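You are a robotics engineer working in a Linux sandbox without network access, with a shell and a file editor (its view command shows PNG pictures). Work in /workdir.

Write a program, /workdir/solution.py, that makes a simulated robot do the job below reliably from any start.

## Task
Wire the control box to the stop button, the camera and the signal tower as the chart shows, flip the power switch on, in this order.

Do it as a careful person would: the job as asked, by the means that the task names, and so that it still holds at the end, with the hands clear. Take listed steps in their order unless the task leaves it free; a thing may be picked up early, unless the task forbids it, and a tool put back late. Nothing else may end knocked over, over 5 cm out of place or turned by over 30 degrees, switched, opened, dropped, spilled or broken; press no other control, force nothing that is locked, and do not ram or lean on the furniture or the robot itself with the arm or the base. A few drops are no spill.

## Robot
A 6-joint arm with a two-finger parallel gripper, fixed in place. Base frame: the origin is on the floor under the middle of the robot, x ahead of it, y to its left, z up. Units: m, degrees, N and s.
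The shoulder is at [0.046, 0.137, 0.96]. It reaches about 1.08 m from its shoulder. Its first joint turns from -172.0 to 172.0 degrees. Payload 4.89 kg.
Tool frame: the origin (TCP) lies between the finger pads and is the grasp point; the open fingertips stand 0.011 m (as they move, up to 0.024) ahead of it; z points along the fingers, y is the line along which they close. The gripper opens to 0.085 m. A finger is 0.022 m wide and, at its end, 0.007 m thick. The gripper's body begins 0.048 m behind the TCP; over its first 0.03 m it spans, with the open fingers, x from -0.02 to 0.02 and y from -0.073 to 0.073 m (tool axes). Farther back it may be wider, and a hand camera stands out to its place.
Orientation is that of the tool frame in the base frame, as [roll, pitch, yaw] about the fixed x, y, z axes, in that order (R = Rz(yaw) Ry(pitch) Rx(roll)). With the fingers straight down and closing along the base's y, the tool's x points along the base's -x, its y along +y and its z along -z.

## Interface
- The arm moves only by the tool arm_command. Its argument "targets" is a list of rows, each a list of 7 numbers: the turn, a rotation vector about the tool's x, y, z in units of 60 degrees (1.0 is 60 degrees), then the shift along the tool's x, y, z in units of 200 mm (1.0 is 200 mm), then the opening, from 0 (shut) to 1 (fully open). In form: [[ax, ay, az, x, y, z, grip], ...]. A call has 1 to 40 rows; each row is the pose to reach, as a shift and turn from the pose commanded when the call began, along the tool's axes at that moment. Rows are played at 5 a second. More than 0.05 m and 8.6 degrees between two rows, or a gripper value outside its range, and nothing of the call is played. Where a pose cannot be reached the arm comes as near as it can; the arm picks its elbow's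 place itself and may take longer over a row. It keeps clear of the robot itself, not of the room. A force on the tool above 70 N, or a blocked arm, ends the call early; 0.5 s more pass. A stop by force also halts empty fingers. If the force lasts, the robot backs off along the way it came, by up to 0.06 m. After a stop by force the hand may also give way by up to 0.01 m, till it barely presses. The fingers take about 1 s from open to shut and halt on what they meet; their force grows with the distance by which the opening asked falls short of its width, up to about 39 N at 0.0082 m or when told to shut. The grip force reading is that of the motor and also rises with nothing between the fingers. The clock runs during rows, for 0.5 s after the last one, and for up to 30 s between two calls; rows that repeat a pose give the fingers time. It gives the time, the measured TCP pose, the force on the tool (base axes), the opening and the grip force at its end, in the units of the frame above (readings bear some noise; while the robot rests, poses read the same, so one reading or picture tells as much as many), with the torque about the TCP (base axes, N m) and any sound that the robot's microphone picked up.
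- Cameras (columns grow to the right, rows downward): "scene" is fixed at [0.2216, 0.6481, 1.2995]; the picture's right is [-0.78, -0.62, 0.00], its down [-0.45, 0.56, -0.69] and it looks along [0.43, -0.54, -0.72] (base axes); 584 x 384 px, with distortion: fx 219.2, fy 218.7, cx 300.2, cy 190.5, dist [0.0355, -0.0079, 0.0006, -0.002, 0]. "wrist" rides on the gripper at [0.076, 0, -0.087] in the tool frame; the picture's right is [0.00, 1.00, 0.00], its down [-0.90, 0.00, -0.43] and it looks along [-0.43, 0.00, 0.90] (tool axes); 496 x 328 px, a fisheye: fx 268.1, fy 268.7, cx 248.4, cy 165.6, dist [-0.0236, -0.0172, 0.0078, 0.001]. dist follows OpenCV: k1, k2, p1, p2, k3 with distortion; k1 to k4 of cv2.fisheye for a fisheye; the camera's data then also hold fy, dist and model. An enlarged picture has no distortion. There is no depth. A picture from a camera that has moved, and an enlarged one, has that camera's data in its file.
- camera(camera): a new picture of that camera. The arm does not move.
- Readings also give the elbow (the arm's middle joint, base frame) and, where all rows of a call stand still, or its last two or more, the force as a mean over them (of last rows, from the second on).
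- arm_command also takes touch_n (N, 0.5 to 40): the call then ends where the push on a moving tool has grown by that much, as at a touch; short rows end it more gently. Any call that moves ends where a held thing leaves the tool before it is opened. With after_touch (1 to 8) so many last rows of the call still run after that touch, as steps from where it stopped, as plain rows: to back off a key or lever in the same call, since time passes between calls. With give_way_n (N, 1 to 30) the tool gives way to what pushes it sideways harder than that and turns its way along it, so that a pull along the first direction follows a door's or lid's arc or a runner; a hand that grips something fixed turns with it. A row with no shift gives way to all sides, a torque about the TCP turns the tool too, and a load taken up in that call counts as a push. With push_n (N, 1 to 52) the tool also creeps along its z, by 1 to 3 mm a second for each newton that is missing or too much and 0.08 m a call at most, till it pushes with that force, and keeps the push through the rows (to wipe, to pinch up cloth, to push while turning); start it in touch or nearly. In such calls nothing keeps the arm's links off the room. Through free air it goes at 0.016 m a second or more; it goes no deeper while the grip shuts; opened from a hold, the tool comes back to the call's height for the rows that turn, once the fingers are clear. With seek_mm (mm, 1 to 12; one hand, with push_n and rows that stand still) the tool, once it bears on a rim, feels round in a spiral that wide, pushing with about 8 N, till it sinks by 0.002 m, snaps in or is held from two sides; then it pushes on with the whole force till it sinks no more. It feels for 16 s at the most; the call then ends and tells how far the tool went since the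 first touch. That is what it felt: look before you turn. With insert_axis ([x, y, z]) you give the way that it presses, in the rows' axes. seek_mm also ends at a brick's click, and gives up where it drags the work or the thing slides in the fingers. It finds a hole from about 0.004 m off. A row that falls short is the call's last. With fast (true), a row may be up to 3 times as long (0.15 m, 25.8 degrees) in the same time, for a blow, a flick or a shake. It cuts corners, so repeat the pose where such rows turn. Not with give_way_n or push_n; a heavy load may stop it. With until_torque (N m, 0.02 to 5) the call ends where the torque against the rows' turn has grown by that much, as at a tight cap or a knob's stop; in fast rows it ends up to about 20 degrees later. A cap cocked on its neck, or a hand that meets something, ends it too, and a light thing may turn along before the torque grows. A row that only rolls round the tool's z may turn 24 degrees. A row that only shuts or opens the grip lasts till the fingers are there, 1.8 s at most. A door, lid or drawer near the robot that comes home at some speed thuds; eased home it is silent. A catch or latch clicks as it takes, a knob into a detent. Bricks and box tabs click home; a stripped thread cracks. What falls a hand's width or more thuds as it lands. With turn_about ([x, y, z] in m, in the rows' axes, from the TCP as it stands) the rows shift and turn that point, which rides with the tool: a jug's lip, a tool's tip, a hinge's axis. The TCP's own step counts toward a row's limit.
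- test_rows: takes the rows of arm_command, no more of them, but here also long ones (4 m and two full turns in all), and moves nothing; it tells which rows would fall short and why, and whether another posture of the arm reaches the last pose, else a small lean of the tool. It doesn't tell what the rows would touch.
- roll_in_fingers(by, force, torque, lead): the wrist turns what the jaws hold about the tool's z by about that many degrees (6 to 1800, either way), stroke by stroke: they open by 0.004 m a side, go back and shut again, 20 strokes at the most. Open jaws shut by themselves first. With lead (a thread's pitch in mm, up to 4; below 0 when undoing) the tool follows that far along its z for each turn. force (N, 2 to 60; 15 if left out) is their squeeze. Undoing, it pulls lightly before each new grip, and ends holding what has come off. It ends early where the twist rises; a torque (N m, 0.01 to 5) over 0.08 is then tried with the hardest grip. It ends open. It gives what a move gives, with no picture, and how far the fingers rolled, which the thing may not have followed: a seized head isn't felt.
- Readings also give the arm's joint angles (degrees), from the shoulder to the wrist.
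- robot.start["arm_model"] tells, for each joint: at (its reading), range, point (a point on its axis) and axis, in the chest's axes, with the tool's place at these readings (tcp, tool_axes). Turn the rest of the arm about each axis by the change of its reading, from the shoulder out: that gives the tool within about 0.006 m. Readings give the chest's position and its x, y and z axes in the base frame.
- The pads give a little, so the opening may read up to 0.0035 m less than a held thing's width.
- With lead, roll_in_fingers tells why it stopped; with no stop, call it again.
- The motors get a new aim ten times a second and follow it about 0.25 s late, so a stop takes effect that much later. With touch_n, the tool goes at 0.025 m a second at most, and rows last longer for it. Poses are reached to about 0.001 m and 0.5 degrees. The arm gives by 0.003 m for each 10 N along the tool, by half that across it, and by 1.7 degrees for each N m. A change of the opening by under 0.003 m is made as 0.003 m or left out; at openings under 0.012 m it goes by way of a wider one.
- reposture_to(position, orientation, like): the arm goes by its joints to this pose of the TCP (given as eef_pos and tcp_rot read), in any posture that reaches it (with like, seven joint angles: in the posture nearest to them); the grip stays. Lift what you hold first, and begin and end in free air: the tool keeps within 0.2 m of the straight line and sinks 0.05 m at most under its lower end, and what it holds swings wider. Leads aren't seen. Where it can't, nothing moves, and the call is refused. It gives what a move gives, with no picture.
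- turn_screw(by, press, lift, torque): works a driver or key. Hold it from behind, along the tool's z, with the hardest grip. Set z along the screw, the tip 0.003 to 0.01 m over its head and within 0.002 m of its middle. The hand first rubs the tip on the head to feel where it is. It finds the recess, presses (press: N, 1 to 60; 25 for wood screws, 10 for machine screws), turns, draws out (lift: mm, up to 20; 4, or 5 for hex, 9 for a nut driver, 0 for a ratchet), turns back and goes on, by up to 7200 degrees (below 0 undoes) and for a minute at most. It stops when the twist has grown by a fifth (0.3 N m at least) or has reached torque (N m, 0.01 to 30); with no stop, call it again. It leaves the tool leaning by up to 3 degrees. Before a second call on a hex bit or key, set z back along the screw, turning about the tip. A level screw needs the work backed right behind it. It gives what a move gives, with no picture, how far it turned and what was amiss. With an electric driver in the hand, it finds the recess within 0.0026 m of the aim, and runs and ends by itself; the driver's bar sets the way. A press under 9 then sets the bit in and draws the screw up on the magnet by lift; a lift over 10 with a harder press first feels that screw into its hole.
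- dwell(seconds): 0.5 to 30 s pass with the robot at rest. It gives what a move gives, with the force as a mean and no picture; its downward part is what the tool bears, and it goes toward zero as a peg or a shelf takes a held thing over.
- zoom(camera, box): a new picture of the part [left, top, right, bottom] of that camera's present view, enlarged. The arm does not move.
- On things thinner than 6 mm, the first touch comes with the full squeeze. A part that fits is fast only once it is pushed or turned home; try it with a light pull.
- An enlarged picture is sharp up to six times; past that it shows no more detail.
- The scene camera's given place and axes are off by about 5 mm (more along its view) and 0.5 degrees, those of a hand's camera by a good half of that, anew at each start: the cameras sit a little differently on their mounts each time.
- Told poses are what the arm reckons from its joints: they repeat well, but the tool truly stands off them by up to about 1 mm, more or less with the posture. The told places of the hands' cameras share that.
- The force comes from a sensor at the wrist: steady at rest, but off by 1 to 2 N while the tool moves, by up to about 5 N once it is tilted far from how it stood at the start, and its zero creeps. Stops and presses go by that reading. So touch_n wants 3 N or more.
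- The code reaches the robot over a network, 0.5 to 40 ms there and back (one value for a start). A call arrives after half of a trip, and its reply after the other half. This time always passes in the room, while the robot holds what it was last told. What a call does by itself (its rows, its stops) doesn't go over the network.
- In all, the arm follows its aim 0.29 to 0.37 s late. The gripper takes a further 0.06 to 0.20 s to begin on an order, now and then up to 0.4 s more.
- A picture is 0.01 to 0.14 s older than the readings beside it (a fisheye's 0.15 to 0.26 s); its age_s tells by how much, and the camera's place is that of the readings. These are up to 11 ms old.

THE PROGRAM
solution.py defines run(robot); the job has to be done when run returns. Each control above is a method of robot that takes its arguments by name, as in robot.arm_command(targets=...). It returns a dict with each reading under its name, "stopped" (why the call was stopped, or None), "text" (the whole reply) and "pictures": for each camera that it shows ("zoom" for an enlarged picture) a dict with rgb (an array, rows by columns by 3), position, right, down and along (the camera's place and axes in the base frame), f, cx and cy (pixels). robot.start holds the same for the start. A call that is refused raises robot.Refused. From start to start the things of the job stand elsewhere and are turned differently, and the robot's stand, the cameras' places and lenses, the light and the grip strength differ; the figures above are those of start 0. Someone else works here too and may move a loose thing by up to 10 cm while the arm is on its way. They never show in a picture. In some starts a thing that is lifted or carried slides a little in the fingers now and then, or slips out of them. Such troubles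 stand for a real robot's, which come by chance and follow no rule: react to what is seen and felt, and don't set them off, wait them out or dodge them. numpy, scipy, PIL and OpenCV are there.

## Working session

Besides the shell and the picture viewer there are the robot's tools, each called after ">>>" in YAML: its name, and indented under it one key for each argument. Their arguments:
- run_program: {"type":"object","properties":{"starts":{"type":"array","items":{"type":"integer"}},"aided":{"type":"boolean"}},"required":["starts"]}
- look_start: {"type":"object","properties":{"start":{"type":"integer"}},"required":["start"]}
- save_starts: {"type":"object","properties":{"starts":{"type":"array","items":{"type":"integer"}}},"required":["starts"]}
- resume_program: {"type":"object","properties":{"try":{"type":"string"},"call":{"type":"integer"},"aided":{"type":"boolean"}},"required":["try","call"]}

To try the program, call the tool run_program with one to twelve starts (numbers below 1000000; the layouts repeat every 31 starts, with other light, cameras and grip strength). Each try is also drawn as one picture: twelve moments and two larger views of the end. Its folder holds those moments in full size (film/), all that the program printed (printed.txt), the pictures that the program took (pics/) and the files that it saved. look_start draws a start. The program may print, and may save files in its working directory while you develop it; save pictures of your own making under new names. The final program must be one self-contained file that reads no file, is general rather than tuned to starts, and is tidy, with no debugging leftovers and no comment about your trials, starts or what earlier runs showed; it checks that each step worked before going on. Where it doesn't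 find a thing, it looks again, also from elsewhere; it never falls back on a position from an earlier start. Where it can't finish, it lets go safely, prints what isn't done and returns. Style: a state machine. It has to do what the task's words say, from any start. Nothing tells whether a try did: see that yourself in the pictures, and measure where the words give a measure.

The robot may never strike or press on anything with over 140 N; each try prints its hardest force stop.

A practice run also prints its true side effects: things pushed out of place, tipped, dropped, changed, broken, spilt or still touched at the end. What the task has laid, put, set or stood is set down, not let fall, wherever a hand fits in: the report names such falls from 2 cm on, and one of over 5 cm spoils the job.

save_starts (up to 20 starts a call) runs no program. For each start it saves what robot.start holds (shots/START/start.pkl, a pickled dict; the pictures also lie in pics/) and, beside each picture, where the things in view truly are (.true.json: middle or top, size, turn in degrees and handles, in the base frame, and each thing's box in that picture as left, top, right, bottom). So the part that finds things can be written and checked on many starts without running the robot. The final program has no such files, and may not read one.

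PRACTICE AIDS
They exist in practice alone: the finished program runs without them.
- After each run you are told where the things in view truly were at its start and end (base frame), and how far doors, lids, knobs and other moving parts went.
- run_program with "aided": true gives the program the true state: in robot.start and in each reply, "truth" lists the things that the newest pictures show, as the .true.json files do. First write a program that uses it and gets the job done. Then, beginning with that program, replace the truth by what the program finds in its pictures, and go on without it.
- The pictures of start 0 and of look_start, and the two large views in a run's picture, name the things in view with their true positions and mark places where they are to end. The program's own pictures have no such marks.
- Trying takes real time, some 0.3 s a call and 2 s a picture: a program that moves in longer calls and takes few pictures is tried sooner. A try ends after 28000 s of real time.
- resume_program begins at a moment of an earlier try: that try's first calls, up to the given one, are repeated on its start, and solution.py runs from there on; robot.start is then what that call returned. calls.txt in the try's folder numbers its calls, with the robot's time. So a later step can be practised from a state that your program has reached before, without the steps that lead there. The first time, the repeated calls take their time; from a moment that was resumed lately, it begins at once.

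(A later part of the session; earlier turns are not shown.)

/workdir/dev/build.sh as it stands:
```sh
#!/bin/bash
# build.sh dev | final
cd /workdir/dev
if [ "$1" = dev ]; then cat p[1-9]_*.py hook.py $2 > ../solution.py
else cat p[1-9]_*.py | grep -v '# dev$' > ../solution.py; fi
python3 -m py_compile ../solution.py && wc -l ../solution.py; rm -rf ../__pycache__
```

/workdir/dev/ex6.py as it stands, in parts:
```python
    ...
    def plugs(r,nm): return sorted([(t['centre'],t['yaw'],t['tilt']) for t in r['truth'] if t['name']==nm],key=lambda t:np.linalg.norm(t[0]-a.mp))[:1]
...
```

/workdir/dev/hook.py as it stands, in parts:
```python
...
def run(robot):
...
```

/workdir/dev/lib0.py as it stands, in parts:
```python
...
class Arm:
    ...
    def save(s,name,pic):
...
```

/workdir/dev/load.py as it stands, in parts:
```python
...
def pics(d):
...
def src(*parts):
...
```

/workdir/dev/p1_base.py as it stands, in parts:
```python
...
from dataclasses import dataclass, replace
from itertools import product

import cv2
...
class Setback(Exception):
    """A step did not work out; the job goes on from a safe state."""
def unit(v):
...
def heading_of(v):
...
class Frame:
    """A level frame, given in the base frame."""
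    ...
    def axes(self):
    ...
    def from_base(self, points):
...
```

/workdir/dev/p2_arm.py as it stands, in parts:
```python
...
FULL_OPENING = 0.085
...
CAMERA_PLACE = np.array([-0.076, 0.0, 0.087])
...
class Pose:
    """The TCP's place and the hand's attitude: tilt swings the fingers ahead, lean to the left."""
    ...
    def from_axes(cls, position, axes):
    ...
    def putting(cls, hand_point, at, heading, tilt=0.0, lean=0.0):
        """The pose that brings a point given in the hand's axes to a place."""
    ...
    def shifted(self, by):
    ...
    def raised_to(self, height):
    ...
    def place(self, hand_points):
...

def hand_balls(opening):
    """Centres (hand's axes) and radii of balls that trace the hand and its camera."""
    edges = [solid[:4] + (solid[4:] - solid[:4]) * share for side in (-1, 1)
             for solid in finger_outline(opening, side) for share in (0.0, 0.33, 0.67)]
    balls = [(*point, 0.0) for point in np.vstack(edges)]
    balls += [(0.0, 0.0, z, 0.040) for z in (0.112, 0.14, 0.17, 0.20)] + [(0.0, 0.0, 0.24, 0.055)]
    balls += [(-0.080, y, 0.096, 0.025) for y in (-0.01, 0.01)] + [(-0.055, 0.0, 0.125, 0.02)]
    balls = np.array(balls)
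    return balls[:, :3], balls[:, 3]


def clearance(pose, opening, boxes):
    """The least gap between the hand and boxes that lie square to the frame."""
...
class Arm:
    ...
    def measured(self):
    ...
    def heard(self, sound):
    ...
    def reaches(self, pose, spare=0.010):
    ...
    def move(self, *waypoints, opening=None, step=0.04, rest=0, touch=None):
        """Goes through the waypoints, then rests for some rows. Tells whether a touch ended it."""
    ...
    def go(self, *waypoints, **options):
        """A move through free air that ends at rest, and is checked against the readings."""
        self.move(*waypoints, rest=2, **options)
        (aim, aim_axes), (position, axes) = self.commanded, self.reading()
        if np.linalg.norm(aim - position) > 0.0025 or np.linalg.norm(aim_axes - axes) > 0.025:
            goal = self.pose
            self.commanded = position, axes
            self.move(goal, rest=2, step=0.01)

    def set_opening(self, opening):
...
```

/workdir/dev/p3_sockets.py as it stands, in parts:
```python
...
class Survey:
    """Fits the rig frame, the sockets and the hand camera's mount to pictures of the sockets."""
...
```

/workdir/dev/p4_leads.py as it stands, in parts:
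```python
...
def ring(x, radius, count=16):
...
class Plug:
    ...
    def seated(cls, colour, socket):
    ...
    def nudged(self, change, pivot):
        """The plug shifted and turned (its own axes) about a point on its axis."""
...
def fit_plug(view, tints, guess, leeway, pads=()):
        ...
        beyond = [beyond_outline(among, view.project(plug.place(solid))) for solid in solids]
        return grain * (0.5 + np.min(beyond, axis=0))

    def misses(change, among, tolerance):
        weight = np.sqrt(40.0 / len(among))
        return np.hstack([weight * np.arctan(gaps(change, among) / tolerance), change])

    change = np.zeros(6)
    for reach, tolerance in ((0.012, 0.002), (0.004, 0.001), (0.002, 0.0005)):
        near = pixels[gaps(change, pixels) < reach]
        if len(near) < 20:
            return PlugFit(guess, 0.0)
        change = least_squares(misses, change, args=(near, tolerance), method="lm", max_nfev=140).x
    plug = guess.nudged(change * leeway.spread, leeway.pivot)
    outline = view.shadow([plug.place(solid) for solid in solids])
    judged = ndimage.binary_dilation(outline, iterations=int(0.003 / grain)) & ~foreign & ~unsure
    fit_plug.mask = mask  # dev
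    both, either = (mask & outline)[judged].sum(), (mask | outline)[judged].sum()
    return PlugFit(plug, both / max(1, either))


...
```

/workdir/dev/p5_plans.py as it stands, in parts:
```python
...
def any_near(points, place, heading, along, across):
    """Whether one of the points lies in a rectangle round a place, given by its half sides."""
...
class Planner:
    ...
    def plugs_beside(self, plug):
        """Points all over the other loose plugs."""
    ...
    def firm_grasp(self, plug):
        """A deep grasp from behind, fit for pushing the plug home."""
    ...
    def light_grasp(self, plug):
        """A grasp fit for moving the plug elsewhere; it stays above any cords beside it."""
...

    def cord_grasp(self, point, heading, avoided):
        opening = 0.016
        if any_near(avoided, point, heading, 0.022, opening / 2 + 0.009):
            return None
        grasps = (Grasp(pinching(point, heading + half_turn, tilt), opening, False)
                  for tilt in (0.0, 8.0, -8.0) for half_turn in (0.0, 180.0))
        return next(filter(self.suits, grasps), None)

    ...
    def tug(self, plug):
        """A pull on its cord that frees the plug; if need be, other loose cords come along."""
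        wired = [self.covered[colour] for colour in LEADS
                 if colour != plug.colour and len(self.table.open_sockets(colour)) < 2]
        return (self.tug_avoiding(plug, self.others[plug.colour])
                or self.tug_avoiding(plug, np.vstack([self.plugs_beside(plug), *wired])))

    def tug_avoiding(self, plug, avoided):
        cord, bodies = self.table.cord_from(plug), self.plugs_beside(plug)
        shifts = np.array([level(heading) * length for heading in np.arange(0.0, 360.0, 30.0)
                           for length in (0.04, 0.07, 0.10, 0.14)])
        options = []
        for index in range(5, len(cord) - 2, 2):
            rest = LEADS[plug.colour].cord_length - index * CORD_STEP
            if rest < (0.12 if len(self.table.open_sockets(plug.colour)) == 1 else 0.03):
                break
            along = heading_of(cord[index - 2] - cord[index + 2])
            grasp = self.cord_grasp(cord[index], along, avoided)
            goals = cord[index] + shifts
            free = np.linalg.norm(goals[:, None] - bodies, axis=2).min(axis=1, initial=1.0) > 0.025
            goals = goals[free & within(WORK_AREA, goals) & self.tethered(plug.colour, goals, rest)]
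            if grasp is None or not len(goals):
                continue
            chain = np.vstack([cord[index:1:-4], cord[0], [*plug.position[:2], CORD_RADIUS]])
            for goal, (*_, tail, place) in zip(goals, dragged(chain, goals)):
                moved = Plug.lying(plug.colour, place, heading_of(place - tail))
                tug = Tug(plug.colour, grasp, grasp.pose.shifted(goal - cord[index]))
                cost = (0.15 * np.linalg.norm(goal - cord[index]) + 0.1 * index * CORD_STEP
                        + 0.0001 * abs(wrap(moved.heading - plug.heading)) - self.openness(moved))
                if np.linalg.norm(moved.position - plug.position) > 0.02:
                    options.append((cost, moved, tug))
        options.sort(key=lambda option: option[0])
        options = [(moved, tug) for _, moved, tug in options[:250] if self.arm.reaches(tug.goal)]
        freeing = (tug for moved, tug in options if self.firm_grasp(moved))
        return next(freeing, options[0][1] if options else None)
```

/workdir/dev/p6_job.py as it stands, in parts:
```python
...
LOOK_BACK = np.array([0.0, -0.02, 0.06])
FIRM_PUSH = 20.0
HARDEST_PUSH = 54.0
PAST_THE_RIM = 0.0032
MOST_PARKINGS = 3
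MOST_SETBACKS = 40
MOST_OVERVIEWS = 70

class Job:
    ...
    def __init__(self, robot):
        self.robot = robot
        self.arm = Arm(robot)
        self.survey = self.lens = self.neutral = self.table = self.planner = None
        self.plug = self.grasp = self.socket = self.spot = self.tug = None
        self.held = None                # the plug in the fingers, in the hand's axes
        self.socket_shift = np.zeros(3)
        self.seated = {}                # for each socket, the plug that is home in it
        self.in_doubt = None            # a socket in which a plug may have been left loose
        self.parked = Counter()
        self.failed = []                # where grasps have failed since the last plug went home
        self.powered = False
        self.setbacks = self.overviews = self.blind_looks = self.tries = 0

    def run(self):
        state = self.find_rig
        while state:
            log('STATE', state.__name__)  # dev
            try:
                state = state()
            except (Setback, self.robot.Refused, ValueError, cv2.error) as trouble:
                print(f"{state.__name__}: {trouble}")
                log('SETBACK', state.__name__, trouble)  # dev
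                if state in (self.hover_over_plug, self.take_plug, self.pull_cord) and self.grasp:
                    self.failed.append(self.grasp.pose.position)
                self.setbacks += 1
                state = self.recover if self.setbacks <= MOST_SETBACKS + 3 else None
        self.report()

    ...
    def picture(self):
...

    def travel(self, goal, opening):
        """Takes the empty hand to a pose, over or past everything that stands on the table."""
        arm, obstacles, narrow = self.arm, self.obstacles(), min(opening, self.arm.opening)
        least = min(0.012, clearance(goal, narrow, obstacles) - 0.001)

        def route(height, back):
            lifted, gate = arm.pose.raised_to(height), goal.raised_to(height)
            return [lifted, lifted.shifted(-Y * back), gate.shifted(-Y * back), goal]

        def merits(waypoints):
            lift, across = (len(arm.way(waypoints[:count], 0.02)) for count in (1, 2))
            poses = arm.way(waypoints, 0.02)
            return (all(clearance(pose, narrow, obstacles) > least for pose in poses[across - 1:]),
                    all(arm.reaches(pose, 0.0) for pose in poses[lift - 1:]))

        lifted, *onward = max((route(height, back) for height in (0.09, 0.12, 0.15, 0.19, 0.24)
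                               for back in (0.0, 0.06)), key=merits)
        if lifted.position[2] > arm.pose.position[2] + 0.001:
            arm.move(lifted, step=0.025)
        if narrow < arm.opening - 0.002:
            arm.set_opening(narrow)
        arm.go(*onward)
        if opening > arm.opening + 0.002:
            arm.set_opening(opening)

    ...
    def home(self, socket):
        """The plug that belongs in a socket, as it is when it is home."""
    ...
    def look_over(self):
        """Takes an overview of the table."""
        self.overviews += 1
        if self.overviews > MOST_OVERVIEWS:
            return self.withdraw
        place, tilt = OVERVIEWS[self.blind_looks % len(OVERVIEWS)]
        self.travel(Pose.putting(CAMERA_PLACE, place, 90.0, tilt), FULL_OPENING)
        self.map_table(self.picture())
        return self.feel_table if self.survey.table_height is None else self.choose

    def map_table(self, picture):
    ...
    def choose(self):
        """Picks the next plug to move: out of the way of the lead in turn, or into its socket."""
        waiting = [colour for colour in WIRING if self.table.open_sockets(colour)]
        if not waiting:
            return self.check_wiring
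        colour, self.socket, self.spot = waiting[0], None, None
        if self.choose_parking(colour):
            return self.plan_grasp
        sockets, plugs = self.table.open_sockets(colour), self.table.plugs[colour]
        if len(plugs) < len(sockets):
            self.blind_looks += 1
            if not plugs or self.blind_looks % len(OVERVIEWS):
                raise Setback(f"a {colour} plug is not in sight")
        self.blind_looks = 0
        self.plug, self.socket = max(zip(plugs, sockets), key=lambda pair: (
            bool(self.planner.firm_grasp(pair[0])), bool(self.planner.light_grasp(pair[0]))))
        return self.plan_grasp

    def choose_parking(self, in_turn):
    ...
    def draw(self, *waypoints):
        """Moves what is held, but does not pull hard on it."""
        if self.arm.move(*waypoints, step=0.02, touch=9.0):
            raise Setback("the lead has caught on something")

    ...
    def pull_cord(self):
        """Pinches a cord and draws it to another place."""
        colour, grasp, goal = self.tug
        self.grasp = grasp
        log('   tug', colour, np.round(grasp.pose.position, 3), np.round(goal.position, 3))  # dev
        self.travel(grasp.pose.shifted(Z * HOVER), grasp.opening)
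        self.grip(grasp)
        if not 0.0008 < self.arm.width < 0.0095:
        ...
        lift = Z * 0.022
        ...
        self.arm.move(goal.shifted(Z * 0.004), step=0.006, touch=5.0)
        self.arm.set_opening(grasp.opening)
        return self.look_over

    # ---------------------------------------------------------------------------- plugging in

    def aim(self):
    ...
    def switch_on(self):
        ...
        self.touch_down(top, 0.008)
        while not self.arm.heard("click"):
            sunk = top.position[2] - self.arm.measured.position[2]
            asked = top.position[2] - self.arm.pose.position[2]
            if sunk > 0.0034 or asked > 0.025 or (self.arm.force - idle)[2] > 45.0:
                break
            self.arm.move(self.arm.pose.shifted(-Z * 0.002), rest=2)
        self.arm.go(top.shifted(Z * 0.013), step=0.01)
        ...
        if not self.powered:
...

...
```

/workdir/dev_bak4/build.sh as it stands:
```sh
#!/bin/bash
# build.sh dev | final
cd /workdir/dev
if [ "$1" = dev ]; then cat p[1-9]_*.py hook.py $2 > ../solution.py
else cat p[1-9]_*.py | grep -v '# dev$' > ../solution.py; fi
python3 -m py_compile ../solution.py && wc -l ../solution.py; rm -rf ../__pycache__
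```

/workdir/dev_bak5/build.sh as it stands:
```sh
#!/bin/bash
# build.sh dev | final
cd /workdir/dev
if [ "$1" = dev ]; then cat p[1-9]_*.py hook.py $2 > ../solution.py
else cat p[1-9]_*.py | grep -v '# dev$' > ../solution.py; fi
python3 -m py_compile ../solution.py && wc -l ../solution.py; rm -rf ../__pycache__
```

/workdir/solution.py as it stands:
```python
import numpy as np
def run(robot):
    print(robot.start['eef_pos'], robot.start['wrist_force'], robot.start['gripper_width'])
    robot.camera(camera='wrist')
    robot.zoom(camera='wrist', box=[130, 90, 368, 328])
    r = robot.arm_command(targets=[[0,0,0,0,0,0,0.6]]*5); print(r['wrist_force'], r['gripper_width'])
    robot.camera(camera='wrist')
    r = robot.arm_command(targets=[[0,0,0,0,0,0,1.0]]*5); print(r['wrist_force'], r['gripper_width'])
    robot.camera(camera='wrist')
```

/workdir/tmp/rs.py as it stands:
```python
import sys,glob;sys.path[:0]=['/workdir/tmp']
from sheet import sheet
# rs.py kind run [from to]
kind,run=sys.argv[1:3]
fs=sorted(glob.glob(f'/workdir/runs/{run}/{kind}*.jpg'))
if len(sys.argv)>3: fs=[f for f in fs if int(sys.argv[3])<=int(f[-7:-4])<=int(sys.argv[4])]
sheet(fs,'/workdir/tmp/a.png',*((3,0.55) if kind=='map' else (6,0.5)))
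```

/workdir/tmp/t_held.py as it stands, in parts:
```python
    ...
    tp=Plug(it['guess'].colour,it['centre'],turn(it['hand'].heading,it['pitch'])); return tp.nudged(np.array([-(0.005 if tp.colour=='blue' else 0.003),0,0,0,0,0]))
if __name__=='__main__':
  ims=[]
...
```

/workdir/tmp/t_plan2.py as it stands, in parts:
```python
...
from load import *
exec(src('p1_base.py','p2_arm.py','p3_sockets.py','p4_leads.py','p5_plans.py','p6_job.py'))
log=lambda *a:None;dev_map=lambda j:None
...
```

View /workdir/tmp/a.png

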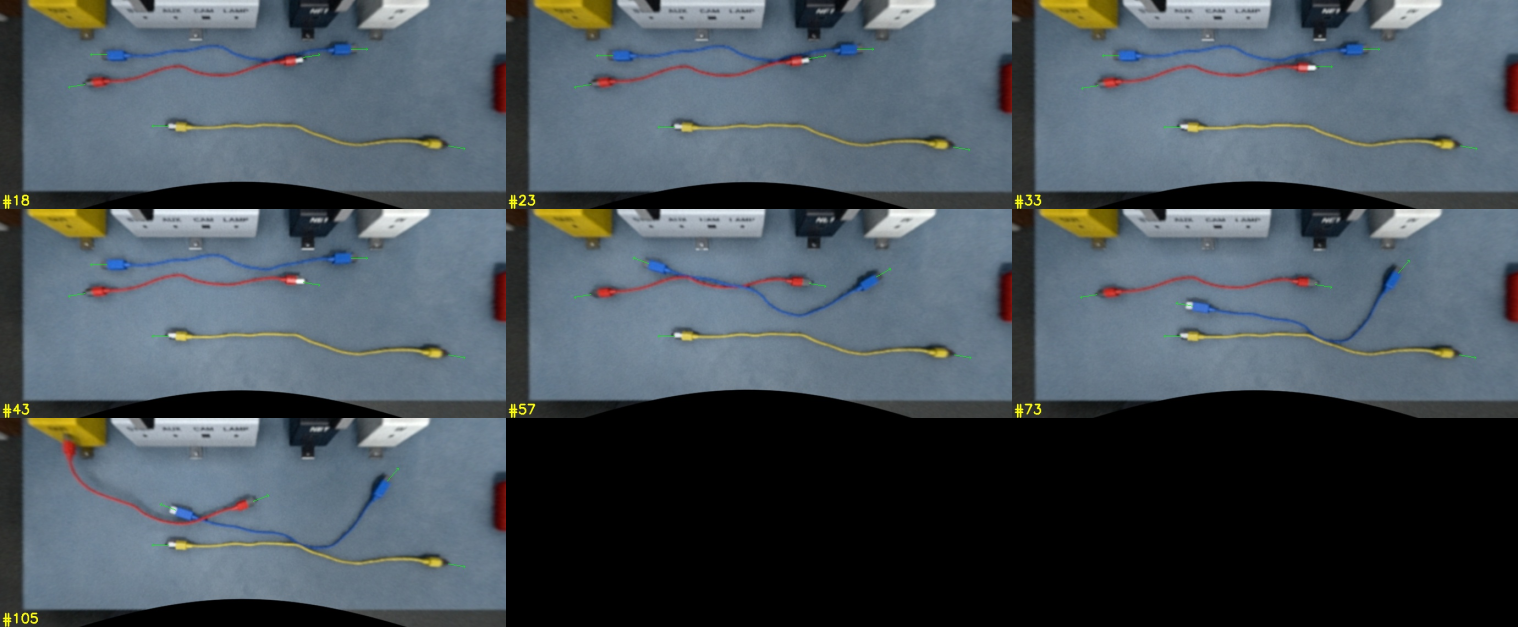

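```bash
cd /workdir && python3 tmp/ov_data.py >/dev/null 2>&1; (timeout 500 python3 tmp/t_plan2.py '01[456]_*#18' > tmp/plan_before.txt 2>&1); wc -l tmp/plan_before.txt; cat > tmp/sub.py <<'E'
def sub(f, *pairs):
    p='/workdir/dev/'+f; s=open(p).read()
    for a,b in pairs:
        assert s.count(a)==1,(f,a,s.count(a))
        s=s.replace(a,b)
    open(p,'w').write(s)
E
cat > tmp/e1.py <<'E'
from sub import sub
sub('p2_arm.py',
('''    edges = [solid[:4] + (solid[4:] - solid[:4]) * share for side in (-1, 1)
             for solid in finger_outline(opening, side) for share in (0.0, 0.33, 0.67)]
    balls = [(*point, 0.0) for point in np.vstack(edges)]
''','''    rings = [solid[:4] + (solid[4:] - solid[:4]) * share for side in (-1, 1)
             for solid in finger_outline(opening, side) for share in (0.0, 0.25, 0.5, 0.75)]
    backs = [np.linspace(ring[1], ring[3], 5)[1:-1] for ring in rings]
    balls = [(*point, 0.0) for point in np.vstack(rings + backs)]
'''),
('''def hand_balls(opening):
''','''@lru_cache(maxsize=64)
def hand_balls(opening):
'''),
('''        self.move(*waypoints, rest=2, **options)
        (aim, aim_axes)''','''        if self.move(*waypoints, rest=2, **options):
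            raise Setback("something holds the hand back")
        (aim, aim_axes)'''))
sub('p1_base.py',
('''from itertools import product
''','''from functools import lru_cache
from itertools import product
'''))
sub('p5_plans.py',
('''        return (self.tug_avoiding(plug, self.others[plug.colour])
                or self.tug_avoiding(plug, np.vstack([self.plugs_beside(plug), *wired])))

    def tug_avoiding(self, plug, avoided):
        cord, bodies''','''        fewest = np.vstack([self.plugs_beside(plug), *wired])
        return (self.tug_avoiding(plug, self.others[plug.colour], 0.03)
                or self.tug_avoiding(plug, fewest, 0.03) or self.tug_avoiding(plug, fewest, 0.0))

    def doubles_back(self, colour, stretch, gap):
        """Whether a cord comes back to within a gap of a stretch of it; it may snare a finger."""
        chord = stretch[0] - stretch[-1]
        own = self.covered[colour]
        own = own[np.linalg.norm((own[:, None] - stretch)[..., :2], axis=2).min(axis=1) > 0.008]
        return any_near(own, stretch.mean(axis=0), heading_of(chord), 0.02, gap)

    def tug_avoiding(self, plug, avoided, bight):
        cord, bodies'''),
('''            along = heading_of(cord[index - 2] - cord[index + 2])
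''','''            if self.doubles_back(plug.colour, cord[index - 5:index + 6], bight):
                continue
            along = heading_of(cord[index - 2] - cord[index + 2])
'''),
('''    def cord_grasp(self, point, heading, avoided):
''','''    def ease(self, plug):
        """2 if a plug can be taken firmly, 1 if it can be moved, 0 if the hand cannot get at it."""
        return 2 if self.firm_grasp(plug) else 1 if self.light_grasp(plug) else 0

    def cord_grasp(self, point, heading, avoided):
'''))
sub('p6_job.py',
('''MOST_PARKINGS = 3
''','''MOST_PARKINGS = 3
MOST_EARLY_TUGS = 3
'''),
('''        self.parked = Counter()
''','''        self.parked, self.tugged = Counter(), Counter()
'''),
('''    def travel(self, goal, opening):
''','''    def travel(self, goal, opening, touch=None):
'''),
('''            arm.move(lifted, step=0.025)
''','''            arm.go(lifted, step=0.025, touch=touch)
'''),
('''        arm.go(*onward)
''','''        arm.go(*onward, touch=touch)
'''),
('''        self.travel(Pose.putting(CAMERA_PLACE, place, 90.0, tilt), FULL_OPENING)
        self.map_table(self.picture())
''','''        self.travel(Pose.putting(CAMERA_PLACE, place, 90.0, tilt), FULL_OPENING, touch=SNAG)
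        self.map_table(self.picture())
'''),
('''        self.travel(Pose.putting(CAMERA_PLACE, place, 90.0, tilt), FULL_OPENING)
        self.picture()  # dev
''','''        self.travel(Pose.putting(CAMERA_PLACE, place, 90.0, tilt), FULL_OPENING, touch=SNAG)
        self.picture()  # dev
'''),
('''FIRM_PUSH = 20.0
''','''SLACK = 3.5
SNAG = 9.0
FIRM_PUSH = 20.0
'''),
('''        if self.arm.move(*waypoints, step=0.02, touch=9.0):
''','''        if self.arm.move(*waypoints, step=0.02, touch=SNAG):
'''),
('''        self.plug, self.socket = max(zip(plugs, sockets), key=lambda pair: (
            bool(self.planner.firm_grasp(pair[0])), bool(self.planner.light_grasp(pair[0]))))
        return self.plan_grasp
''','''        eases = [self.planner.ease(plug) for plug in plugs]
        if len(plugs) == 2 and 0 in eases and self.tugged[colour] < MOST_EARLY_TUGS:
            self.tugged[colour] += 1
            self.tug = self.planner.tug(plugs[eases.index(0)])
            if self.tug:
                return self.pull_cord
        end = np.argmax(eases)
        self.plug, self.socket = plugs[end], sockets[end]
        return self.plan_grasp
'''),
('''        """Picks the next plug to move: out of the way of the lead in turn, or into its socket."""
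''','''        """Picks the next plug to move: out of the way of the lead in turn, or into its socket.

        A plug that the hand cannot get at is tugged free while its lead is still loose.
        """
'''),
('''        self.arm.set_opening(grasp.opening)
        return self.look_over
''','''        self.arm.set_opening(grasp.opening)
        if np.linalg.norm(self.arm.force) > SLACK:
            raise Setback(f"the {colour} cord has not left the fingers")
        return self.look_over
'''),
('''        while not self.arm.heard("click"):
            sunk = top.position[2] - self.arm.measured.position[2]
            asked = top.position[2] - self.arm.pose.position[2]
            if sunk > 0.0034 or asked > 0.025 or (self.arm.force - idle)[2] > 45.0:
                break
''','''        while (self.arm.force - idle)[2] < 45.0 and (top.position - self.arm.pose.position)[2] < 0.025:
            sunk = (top.position - self.arm.measured.position)[2]
            if sunk > (0.0024 if self.arm.heard("click") else 0.0034):
                break
'''),
('''        self.held = None
        self.arm.set_opening(max(self.arm.opening, self.arm.width + 0.010))
        if giving_up:
            return self.withdraw
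        return self.inspect_socket if self.in_doubt else self.look_over
''','''        self.held = None
        self.arm.set_opening(max(self.arm.opening, self.arm.width + 0.010))
        if np.linalg.norm(self.arm.force) > SLACK:
            self.get_free()
        if giving_up:
            return self.withdraw
        return self.inspect_socket if self.in_doubt else self.look_over

    def get_free(self):
        """Sheds a cord that is round a finger: gives way to its pull and opens wide."""
        arm, obstacles = self.arm, self.obstacles()
        poses = [arm.pose.shifted(unit(arm.force) * slack).raised_to(0.045) for slack in (0.03, 0.015)]
        for opening, pose in product((FULL_OPENING, 0.06, 0.04), poses):
            if arm.reaches(pose) and clearance(pose, opening, obstacles) > 0.004:
                arm.move(pose, step=0.01, touch=SNAG)
                arm.set_opening(opening)
                return
'''))
E
cd tmp && python3 e1.py && cd .. && grep -n '.\{101,\}' dev/p[1-6]*.py | grep -v '# dev$' | cut -c1-170; (timeout 500 python3 tmp/t_plan2.py '01[456]_*#18' > tmp/plan_after.txt 2>&1); diff <(sed -E 's/ [0-9.]+ [0-9.]+$//' tmp/plan_before.txt) <(sed -E 's/ [0-9.]+ [0-9.]+$//' tmp/plan_after.txt) | cut -c1-200
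```

```text
25 tmp/plan_before.txt
dev/p6_job.py:518:        while (self.arm.force - idle)[2] < 45.0 and (top.position - self.arm.pose.position)[2] < 0.025:
dev/p6_job.py:551:        poses = [arm.pose.shifted(unit(arm.force) * slack).raised_to(0.045) for slack in (0.03, 0.015)]
4c4
< 014_start25 18 rtt bFt yFF  pull_cord ('red', array([-0.35, -0.02])) OUT None (array([-0.21, -0.02]), array([-0.14, -0.14]))
---
> 014_start25 18 rtt bFt yFF  pull_cord None None None (array([-0.21, -0.02]), array([-0.14, -0.14]))
9c9
< 015_start24 18 rFL btL yFF  hover_over_plug ('red', array([-0.31, -0.07])) OUT None None
---
> 015_start24 18 rFF btL yFF  hover_over_plug ('red', array([-0.31, -0.07])) OUT None None
15c15
< 015_start5 18 rLt btF yFt  pull_cord ('yellow', array([ 0.17, -0.03])) None [ 0.385 -0.24 ] (array([ 0.11, -0.06]), array([ 0.06, -0.14]))
---
> 015_start5 18 rFt btF yFt  pull_cord ('yellow', array([ 0.17, -0.03])) None [ 0.385 -0.24 ] (array([ 0.11, -0.06]), array([ 0.06, -0.14]))
```

```bash
cd /workdir && cat > tmp/e2.py <<'E'
from sub import sub
sub('p2_arm.py',
('''    rings = [solid[:4] + (solid[4:] - solid[:4]) * share for side in (-1, 1)
             for solid in finger_outline(opening, side) for share in (0.0, 0.25, 0.5, 0.75)]
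    backs = [np.linspace(ring[1], ring[3], 5)[1:-1] for ring in rings]
    balls = [(*point, 0.0) for point in np.vstack(rings + backs)]
''','''    slices = [cut for side in (-1, 1) for solid in finger_outline(opening, side)
              for cut in np.linspace(solid[:4], solid[4:], 2 + int(np.ptp(solid[:, 2]) / 0.005))]
    backs = [np.linspace(cut[1], cut[3], 5)[1:-1] for cut in slices]
    balls = [(*point, 0.0) for point in np.vstack(slices + backs)]
'''))
sub('p6_job.py',
('''        while (self.arm.force - idle)[2] < 45.0 and (top.position - self.arm.pose.position)[2] < 0.025:
            sunk = (top.position - self.arm.measured.position)[2]
            if sunk > (0.0024 if self.arm.heard("click") else 0.0034):
                break
''','''        for _ in range(10):
            sunk, push = (top.position - self.arm.measured.position)[2], (self.arm.force - idle)[2]
            if sunk > (0.0024 if self.arm.heard("click") else 0.0034) or push > 45.0:
                break
'''),
('''        poses = [arm.pose.shifted(unit(arm.force) * slack).raised_to(0.045) for slack in (0.03, 0.015)]
''','''        poses = [arm.pose.shifted(unit(arm.force) * way).raised_to(0.045) for way in (0.03, 0.015)]
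'''))
E
cd tmp && python3 e2.py && cd .. && grep -n '.\{101,\}' dev/p[1-6]*.py | grep -v '# dev$' | cut -c1-170; (timeout 500 python3 tmp/t_plan2.py '01[456]_*#18' > tmp/plan_after.txt 2>&1); diff <(sed -E 's/ [0-9.]+ [0-9.]+$//' tmp/plan_before.txt) <(sed -E 's/ [0-9.]+ [0-9.]+$//' tmp/plan_after.txt) | cut -c1-200; awk '{print $NF}' tmp/plan_after.txt | sort -n | tail -3; python3 tmp/t_plan2.py '019_start3#*' | cut -c1-200 | head -14
```

```text
4c4
< 014_start25 18 rtt bFt yFF  pull_cord ('red', array([-0.35, -0.02])) OUT None (array([-0.21, -0.02]), array([-0.14, -0.14]))
---
> 014_start25 18 rtt bFt yFF  pull_cord None None None (array([-0.21, -0.02]), array([-0.14, -0.14]))
0.2
0.3
0.4
019_start3 18 rtF bFF yFF  hover_over_plug ('blue', array([ 0.24, -0.18])) None [ 0.335 -0.16 ] None 1.2 0.0
019_start3 40 rtF bFF yFF  pull_cord None None None (array([ 0.01, -0.06]), array([ 0.04, -0.08])) 1.2 0.9
019_start3 66 rt bFF yFF  hover_over_plug ('blue', array([ 0.27, -0.16])) None [ 0.335 -0.16 ] None 1.2 0.0
019_start3 82 rt bFF yFF  hover_over_plug ('blue', array([ 0.28, -0.16])) None [ 0.335 -0.16 ] None 1.2 0.0
019_start3 98 rt bFF yFF  pull_cord ('red', array([-0.23, -0.02])) OUT None (array([-0.13, -0.1 ]), array([-0.03, -0.1 ])) 1.2 0.3
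019_start3 108 rt bFF yFF  pull_cord ('red', array([-0.23, -0.02])) OUT None (array([-0.14, -0.1 ]), array([ 0. , -0.1])) 1.2 0.1
019_start3 117 rt bFF yFF  pull_cord ('red', array([-0.23, -0.02])) OUT None (array([-0.14, -0.1 ]), array([ 0. , -0.1])) 1.2 0.1
019_start3 126 rt bFF yFF  pull_cord ('red', array([-0.23, -0.02])) OUT None (array([-0.14, -0.1 ]), array([ 0. , -0.1])) 1.2 0.1
019_start3 148 rF bFF yFF  hover_over_plug ('red', array([-0.13, -0.12])) OUT None None 1.2 0.0
019_start3 173 r bFF yFF  hover_over_plug ('blue', array([-0.06, -0.16])) CAM None None 0.9 0.0
019_start3 207 r bF yFF  hover_over_plug ('blue', array([ 0.29, -0.17])) NET None None 0.8 0.0
019_start3 234 r b yFF  hover_over_plug ('yellow', array([-0.14, -0.24])) LAMP None None 0.4 0.0
019_start3 250 r b yFF  hover_over_plug ('yellow', array([-0.13, -0.22])) LAMP None None 0.4 0.0
019_start3 266 r b yFF  hover_over_plug ('yellow', array([-0.14, -0.22])) LAMP None None 0.4 0.0
```

```bash
cd /workdir && python3 - <<'E'
import pickle,numpy as np
o,yaw,m=pickle.load(open('runs/019_start3/sv.pkl','rb'))
st=pickle.load(open('shots/3/start.pkl','rb'))
am={k:np.array(v).tolist() for k,v in st['arm_model'].items()}
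open('dev/ex_resume.py','w').write(f'''
# ---- dev: resume in the snag of 019_start3
_run0 = _run
def _run(robot):
    robot.start = {{**robot.start, "arm_model": {{k: np.array(v) for k, v in {am!r}.items()}}, "chest position": {list(st['chest position'])!r}}}
    job = Job(robot)
    job.survey = Survey(Frame(np.array({o.tolist()!r}), {float(yaw)!r})); job.survey.mount = np.array({m.tolist()!r}); job.survey.table_height = 0.74
    job.arm.frame = job.survey.frame
    job.seated["STOP"] = job.home("STOP")
    job.find_rig = FIRST(job)
    job.choose = lambda: None
    job.run()
def FIRST(job):
    return job.look_over
''')
E
dev/build.sh dev ex_resume.py
```

```text
1705 ../solution.py
```

>>> resume_program:
  try: "019_start3"
  call: 137
  aided: true

```text
start 3: the program ran to its end; ended at 297 s after 7 calls; force stops 0; side effects: none; picture: runs/021_start3/film.png
truly, at the start (base frame, m): red lead middle [0.432, 0.649, 0.743]; red plug middle [0.256, 0.669, 0.748], turned 83.0 degrees; red plug middle [0.609, 0.627, 0.748], turned -97.0 degrees; blue lead middle [0.487, 0.542, 0.743]; blue plug middle [0.284, 0.572, 0.746], turned 81.0 degrees; blue plug middle [0.689, 0.511, 0.746], turned -99.0 degrees; yellow lead middle [0.542, 0.452, 0.743]; yellow plug middle [0.309, 0.456, 0.747], turned 88.0 degrees; yellow plug middle [0.774, 0.442, 0.747], turned -92.0 degrees; power switch middle [0.445, 0.733, 0.816], turned to -10.0 degrees (shut -10.0, open 10.0)
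truly, at the end (base frame, m): red lead middle [0.384, 0.605, 0.762]; red plug middle [0.348, 0.676, 0.747], turned 41.0 degrees; red plug middle [0.306, 0.679, 0.78], turned 4.0 degrees; blue lead middle [0.582, 0.53, 0.743]; blue plug middle [0.378, 0.532, 0.746], turned 88.0 degrees; blue plug middle [0.785, 0.535, 0.746], turned -89.0 degrees; yellow lead middle [0.542, 0.452, 0.743]; yellow plug middle [0.309, 0.456, 0.747], turned 88.0 degrees; yellow plug middle [0.774, 0.442, 0.747], turned -92.0 degrees; power switch middle [0.445, 0.733, 0.816], turned to -10.0 degrees (shut -10.0, open 10.0); wiring chart middle [0.506, 0.947, 0.873], turned -3.0 degrees
truly, parts that move: power switch turns from -10 (shut) to 10 (open) degrees: -10 at the start, -10 to -10 on the way, -10 at the end
look_over: something holds the hand back
Not done: the red lead is not in OUT; the blue lead is not in CAM; the blue lead is not in NET; the yellow lead is not in LAMP; the yellow lead is not in IN; the power is not on
```

```bash
cd /workdir && cut -c1-170 runs/021_start3/log.txt | grep -v 'plug?'
```

```text
STATE look_over
#1 t=278.6 rows=3 p=[0.4439, 0.5985, 0.8301] r=[179.6, 0.2, -62.0] F=[-6.28, 1.86, -2.7] w=0.016 j7=-71.7 el=83.5   
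#2 t=280.7 rows=9 p=[0.4409, 0.5973, 0.8501] r=[178.7, -0.4, -65.2] F=[-6.5, 2.6, -2.9] w=0.0164 j7=-68.3 el=82.2  stopped in row 2: the force on the tool changed by as m
SETBACK look_over something holds the hand back
STATE recover
#3 t=283.6 rows=4 p=[0.4375, 0.5971, 0.8472] r=[178.0, -0.3, -64.9] F=[-5.46, 2.02, -2.6] w=0.0268 j7=-68.5 el=82.2   
#4 t=285.4 rows=3 p=[0.4179, 0.6068, 0.84] r=[179.2, -0.3, -65.4] F=[0.5, 0.0, -0.3] w=0.0265 j7=-66.1 el=83.9   
#5 t=287.7 rows=4 p=[0.418, 0.6067, 0.8401] r=[179.1, -0.3, -65.4] F=[0.58, 0.11, -0.35] w=0.0848 j7=-66.2 el=83.9   
STATE look_over
#6 t=297.1 rows=9 p=[0.4636, 0.5823, 1.028] r=[179.7, -5.5, -90.8] F=[0.23, 0.77, -0.52] w=0.0848 j7=-43.5 el=64.0   
#7 camera
   map ['STOP'] {'red': [(-97, -17, 130)], 'blue': [(-59, -163, 180), (342, -159, 0)], 'yellow': [(-135, -239, 180), (334, -255, -10)]}
STATE <lambda>
real 33 pics 1
```

```bash
cd /workdir; sed -n '/^#88 /,/^#150 /p' runs/019_start15/log.txt | grep -E 'fit|held|map|SETBACK|short|tug' | cut -c1-190; python3 tmp/rs.py fit 019_start15 88 150; cp tmp/a.png tmp/b.png; python3 tmp/rs.py map 019_start15 70 160; python3 - <<'E'
from PIL import Image
a,b=Image.open('/workdir/tmp/a.png'),Image.open('/workdir/tmp/b.png')
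W=Image.new('RGB',(max(a.width,b.width),a.height+b.height));W.paste(a,(0,0));W.paste(b,(0,a.height));W.save('/workdir/tmp/a.png');print(W.size)
E
```

```text
   fit red 0.95 [-140.9  -61.5   35.7] 90.1 moved [-4.4  0.  -4.5] TRUE-est [-10.2  -0.8   5.6] dh=1.0 tilt=88 pitch=8.7
   held [ -5.9   0.4 -22. ] -16.2
SETBACK aim the red plug has shifted too far in the fingers
   fit red 0.0 [-140.   -18.5   40. ] 90.0 moved [0. 0. 0.] TRUE-est [-80.3  -4.  -31.3] dh=1.0 tilt=90 pitch=0.0
   fit red 0.0 [-140.   -24.5   40. ] 90.0 moved [0. 0. 0.] TRUE-est [-74.3  -4.  -31.3] dh=1.0 tilt=90 pitch=0.0
   map [] {'red': [(-307, -59, 109), (-137, -97, 89)], 'blue': [(-77, -143, 170), (326, -157, 0)], 'yellow': [(-93, -179, -170), (356, -41, 19)]}
   fit red 0.95 [-303.3  -62.1    7.7] 106.9 moved [-3.6 -3.7  0.3] TRUE-est [ 0.4 -0.3  1. ] dh=1.1 tilt=90 pitch=1.0
   short -0.8
SETBACK carry_to_socket FAULT drop
   map [] {'red': [(-321, -59, 109), (-131, -97, 80)], 'blue': [(-77, -143, 170), (326, -157, 0)], 'yellow': [(-93, -179, -170), (356, -41, 19)]}
   fit red 0.03 [-299.5  -71.3    7.4] 86.9 moved [-18.3 -17.3  -0. ] TRUE-est [ 8.6 17.2  1.4] dh=18.1 tilt=90 pitch=0.4
SETBACK hover_over_plug the red plug is not where it was seen
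   map [] {'red': [(-321, -59, 109), (-131, -97, 80)], 'blue': [(-77, -143, 170), (326, -157, 0)], 'yellow': [(-93, -179, -170), (356, -41, 19)]}
   fit red 0.03 [-299.4  -71.4    7.3] 86.8 moved [-18.5 -17.3  -0.1] TRUE-est [ 8.7 17.3  1.4] dh=18.2 tilt=90 pitch=0.4
SETBACK hover_over_plug the red plug is not where it was seen
   map [] {'red': [(-321, -59, 109), (-131, -97, 80)], 'blue': [(-77, -143, 170), (326, -157, 0)], 'yellow': [(-93, -179, -170), (356, -41, 19)]}
   fit red 0.96 [-132.2  -98.5    7.6] 86.4 moved [-0.6  0.1  0.2] TRUE-est [-0.2 -0.   1.1] dh=-0.4 tilt=90 pitch=1.2
   short -0.7
(1518, 914)
```

View /workdir/tmp/a.png

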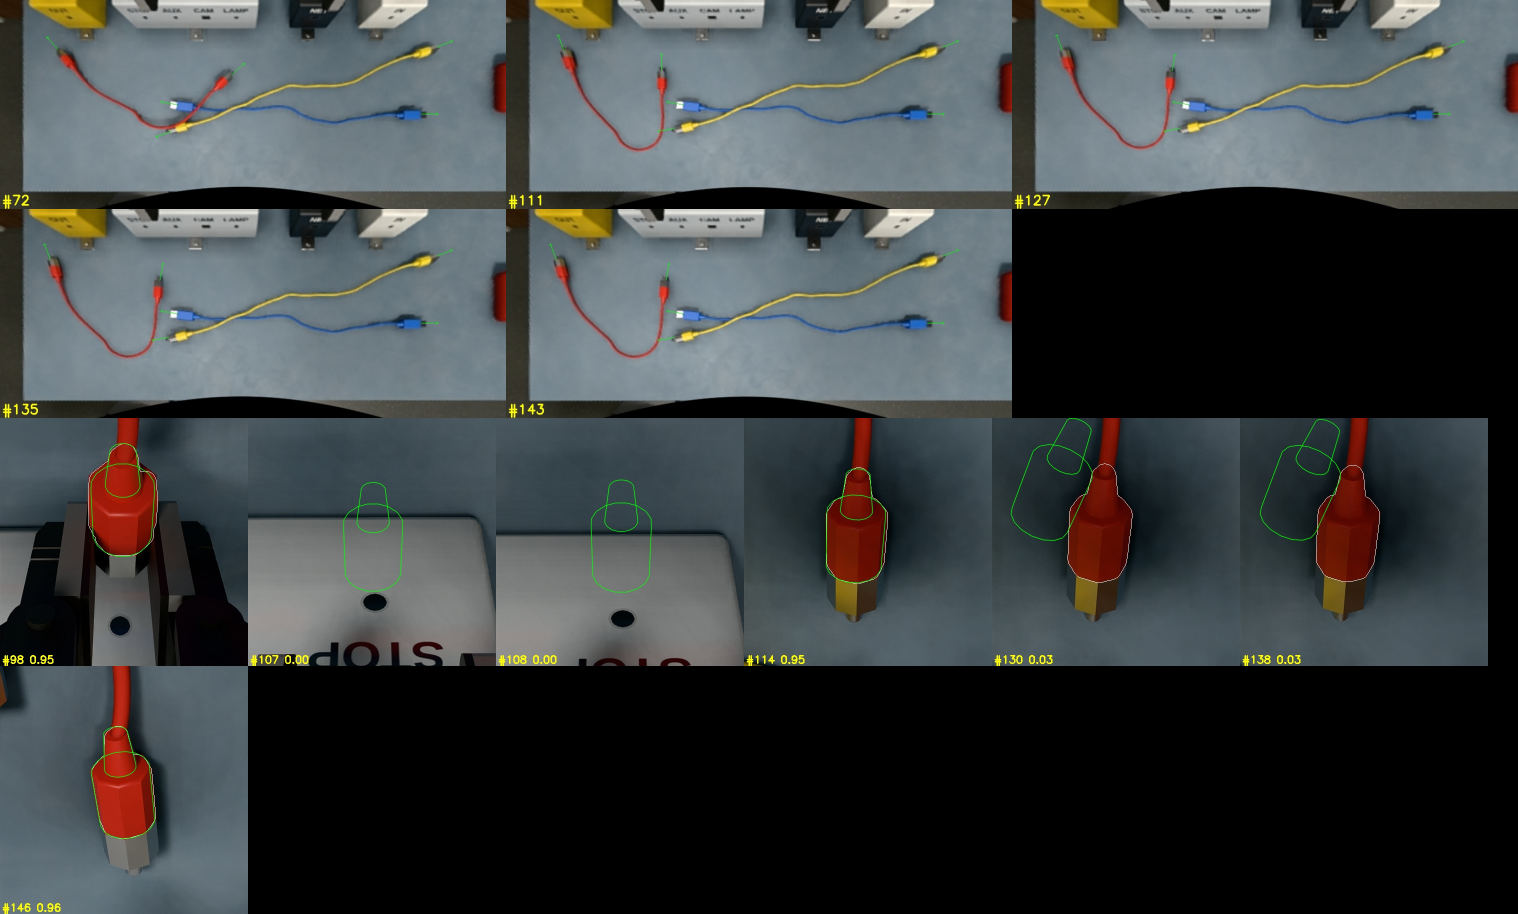

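```bash
cd /workdir && cat tmp/t_lying.py; cat tmp/load.py 2>/dev/null || cat dev/load.py; grep -h '   fit' runs/01[4-9]_*/log.txt | awk '{print int($3*20)/20}' | sort -n | uniq -c | tr '\n' ';'
```

```text
import sys,glob,pickle,time;sys.path[:0]=['/workdir/dev','/workdir/tmp']
from load import *
log=lambda *a:None
exec(src('p1_base.py','p2_arm.py','p3_sockets.py','p4_leads.py'))
pat=sys.argv[1]; which=sys.argv[2]
LY=np.array([0.010,0.010,0.001,3.0,4.0,15.0]);SE=np.array([0.004,0.001,0.0003,1.0,1.0,1.0])
ims=[]
for d in sorted(glob.glob('/workdir/runs/'+pat)):
    P=pickle.load(open(d+'/pics.pkl','rb')); o,yaw,m=pickle.load(open(d+'/sv.pkl','rb'));F=Frame(o,yaw)
    for p in P:
        if 'guess' not in p or p['w']<0.02: continue
        g=Plug(*p['guess']); seated=g.position[2]>0.03
        if seated!=(which=='seated'): continue
        v=View({**p['pic'],'rgb':cv2.imdecode(p['pic']['rgb'],1)},F,m)
        t=time.time();f=fit_plug(v,lead_tints(v.rgb,p['neutral']),g,SE if seated else LY);t=time.time()-t
        s=''
        L=[t for t in p['truth'] or [] if t['name']==g.colour+' plug']
        if L:
            tr=min(L,key=lambda t:np.linalg.norm(F.from_base(t['centre'])-g.position))
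            c=f.plug.place(X*(0.005 if g.colour=='blue' else 0.003))
            s=f"{np.round((c-F.from_base(tr['centre']))@turn(f.plug.heading)*1e3,1)} dh={(wrap(f.plug.heading-tr['yaw']-90+yaw)+90)%180-90:.1f} dp={f.plug.pitch-tr['tilt']+90:.1f}"
        print(d[-7:],p['n'],g.colour,f"{t:.1f}s {f.overlap:.2f}",'moved',np.round((f.plug.position-g.position)@g.axes*1e3,1),s)
        im=np.ascontiguousarray(((v.rgb[...,::-1]/255.)**0.7*255).astype(np.uint8)); mk=fit_plug.mask
        im[mk^ndimage.binary_erosion(mk)]=255
        for s in g.kind.solids: cv2.polylines(im,[cv2.convexHull(np.int32(v.project(f.plug.place(s))*16))],True,(0,255,0),1,cv2.LINE_AA,4)
        cv2.putText(im,d[-2:]+'#%d %.2f'%(p['n'],f.overlap),(2,480),0,1,(0,255,255),2); ims.append((f.overlap,cv2.resize(im,(248,248),interpolation=cv2.INTER_AREA)))
ims=[im for _,im in sorted(ims,key=lambda a:a[0])[:18]]
while len(ims)%6: ims.append(ims[0]*0)
cv2.imwrite('/workdir/tmp/a.png',np.vstack([np.hstack(ims[i:i+6]) for i in range(0,len(ims),6)]))
import pickle,cv2,glob,os,numpy as np
def pics(d):
    L=pickle.load(open(d+'/pics.pkl','rb'))
    for p in L: p['pic']['rgb']=cv2.imdecode(p['pic']['rgb'],1)
    return L
def src(*parts):
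    return ''.join(open(f'/workdir/dev/{p}').read() for p in parts)
      8 0;      1 0.05;      2 0.15;      2 0.2;      1 0.25;      1 0.4;      1 0.55;      1 0.75;      5 0.8;     43 0.85;    218 0.9;   1245 0.95;
```

```bash
cd /workdir && cat > tmp/t_conv.py <<'E'
import sys,glob,pickle,time;sys.path[:0]=['/workdir/dev','/workdir/tmp']
import os; os.environ['OMP_NUM_THREADS']='1'
from load import *
from multiprocessing import Pool
log=lambda *a:None
base=src('p1_base.py','p2_arm.py','p3_sockets.py','p4_leads.py')
old='''    for reach, tolerance in ((0.012, 0.002), (0.004, 0.001), (0.002, 0.0005)):'''
V={'now':base,
   'trf':base.replace('method="lm", max_nfev=140','max_nfev=20'),
   'soft':base.replace(old,'    for reach, tolerance in ((0.012, 0.005), (0.008, 0.002), (0.004, 0.001), (0.002, 0.0005)):'),
   'both':base.replace('method="lm", max_nfev=140','max_nfev=20').replace(old,'    for reach, tolerance in ((0.012, 0.005), (0.008, 0.002), (0.004, 0.001), (0.002, 0.0005)):')}
G={}
for k,s in V.items():
    G[k]={'log':log,'__name__':'__main__'}; exec(s,G[k])
def work(d):
    cv2.setNumThreads(1)
    P=pickle.load(open(d+'/pics.pkl','rb')); o,yaw,m=pickle.load(open(d+'/sv.pkl','rb'));out=[];r=np.random.default_rng(0)
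    for p in P:
        if 'guess' not in p or p['w']<0.02 or p['guess'][1][2]>0.02: continue
        if not (p['n']%3==0 or ('019_start15' in d and p['n'] in(130,138))): continue
        for rep in range(2):
            ch=np.array([r.uniform(-.005,.005),r.uniform(-.005,.005),0,0,0,r.uniform(-12,12)])*rep
            row=[]
            for k,g in G.items():
                v=g['View']({**p['pic'],'rgb':cv2.imdecode(p['pic']['rgb'],1)},g['Frame'](o,yaw),m)
                t=time.time();f=g['fit_plug'](v,g['lead_tints'](v.rgb,p['neutral']),g['Plug'](*p['guess']).nudged(ch,0),g['LYING'])
                row.append((f.overlap,time.time()-t,*f.plug.position,f.plug.heading))
            out.append((d[-11:],p['n'],rep,row))
    return out
with Pool(os.cpu_count()) as pool: R=sum(pool.map(work,sorted(glob.glob('/workdir/runs/01[79]_*'))),[])
A=np.array([r[3] for r in R]);rep=np.array([r[2] for r in R])
print(len(R))
for i,k in enumerate(V): print(k,'fail',[(A[rep==q,i,0]<A[rep==q,:,0].max(1)-0.04).sum() for q in (0,1)],'time',A[:,i,1].mean().round(2),'mean',A[:,i,0].mean().round(3))
for r in R:
    o=[round(x[0],2) for x in r[3]]
    if min(o)<max(o)-0.04: print(r[:3],o)
E
nproc; timeout 560 python3 tmp/t_conv.py 2>&1 | sed 's/np.float64//g; s/np.int64//g' | head -50
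```

```text
2
212
now fail [(2), (1)] time 0.14 mean 0.942
trf fail [(0), (1)] time 0.14 mean 0.951
soft fail [(0), (0)] time 0.14 mean 0.955
both fail [(0), (0)] time 0.14 mean 0.955
('017_start25', 72, 1) [(0.02), (0.02), (0.97), (0.97)]
('019_start15', 130, 0) [(0.03), (0.94), (0.94), (0.94)]
('019_start15', 138, 0) [(0.03), (0.94), (0.94), (0.94)]
```

```bash
cd /workdir && cat > tmp/e3.py <<'E'
from sub import sub
sub('p4_leads.py',
('''    for reach, tolerance in ((0.012, 0.002), (0.004, 0.001), (0.002, 0.0005)):''','''    for reach, tolerance in ((0.012, 0.005), (0.012, 0.002), (0.004, 0.001), (0.002, 0.0005)):'''),
('''method="lm", max_nfev=140''','''max_nfev=20'''))
E
cp dev/p4_leads.py tmp/p4_old.py; cd tmp; python3 e3.py; cd ..; cat > tmp/t_cmp.py <<'E'
import sys,glob,pickle,time;sys.path[:0]=['/workdir/dev','/workdir/tmp']
import os; os.environ['OMP_NUM_THREADS']='1'
from load import *
from multiprocessing import Pool
log=lambda *a:None
b=src('p1_base.py','p2_arm.py','p3_sockets.py')
G={}
for k,s in {'old':b+open('/workdir/tmp/p4_old.py').read(),'new':b+src('p4_leads.py')}.items():
    G[k]={'log':log,'__name__':'__main__'}; exec(s,G[k])
def work(d):
    cv2.setNumThreads(1)
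    P=pickle.load(open(d+'/pics.pkl','rb')); o,yaw,m=pickle.load(open(d+'/sv.pkl','rb'));out=[]
    for p in P:
        if 'guess' not in p: continue
        gp=p['guess'][1]
        kind='HELD' if p['w']<0.02 else 'LYING' if gp[2]<0.02 else 'HANGING' if gp[1]<-0.022 else 'SEATED'
        fs=[]
        for k,g in G.items():
            F=g['Frame'](o,yaw);v=g['View']({**p['pic'],'rgb':cv2.imdecode(p['pic']['rgb'],1)},F,m);pads=[]
            if kind=='HELD':
                ax=g['Rotation'].from_euler('xyz',p['rot'],degrees=True).as_matrix()@g['TOOL_TO_HAND']
                pose=g['Pose'].from_axes(F.from_base(p['tcp']),F.axes.T@ax); pads=[pose.place(g['finger_outline'](p['w'],s)[0]) for s in(-1,1)]
            fs.append(g['fit_plug'](v,g['lead_tints'](v.rgb,p['neutral']),g['Plug'](*p['guess']),g[kind],pads))
        out.append((d[-7:],p['n'],kind,round(float(fs[0].overlap),2),round(float(fs[1].overlap),2),round(float(np.linalg.norm(fs[0].plug.tip-fs[1].plug.tip)*1e3),1)))
    return out
with Pool(2) as pool: R=sum(pool.map(work,sorted(glob.glob('/workdir/runs/019_*'))),[])
for kind in ('HELD','LYING','SEATED','HANGING'):
    S=[r for r in R if r[2]==kind]; print(kind,len(S),np.percentile([r[5] for r in S],[50,90,100]))
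for r in R:
    if r[5]>0.8 or abs(r[3]-r[4])>0.02: print(r)
E
timeout 570 python3 tmp/t_cmp.py
```

```text
HELD 93 [0. 0. 0.]
LYING 148 [ 0.   0.  25.4]
SEATED 161 [0. 0. 0.]
HANGING 11 [0.  0.1 0.3]
('start15', 130, 'LYING', 0.03, 0.94, 25.3)
('start15', 138, 'LYING', 0.03, 0.94, 25.4)
```

```bash
cd /workdir; dev/build.sh dev
```

```text
1691 ../solution.py
```

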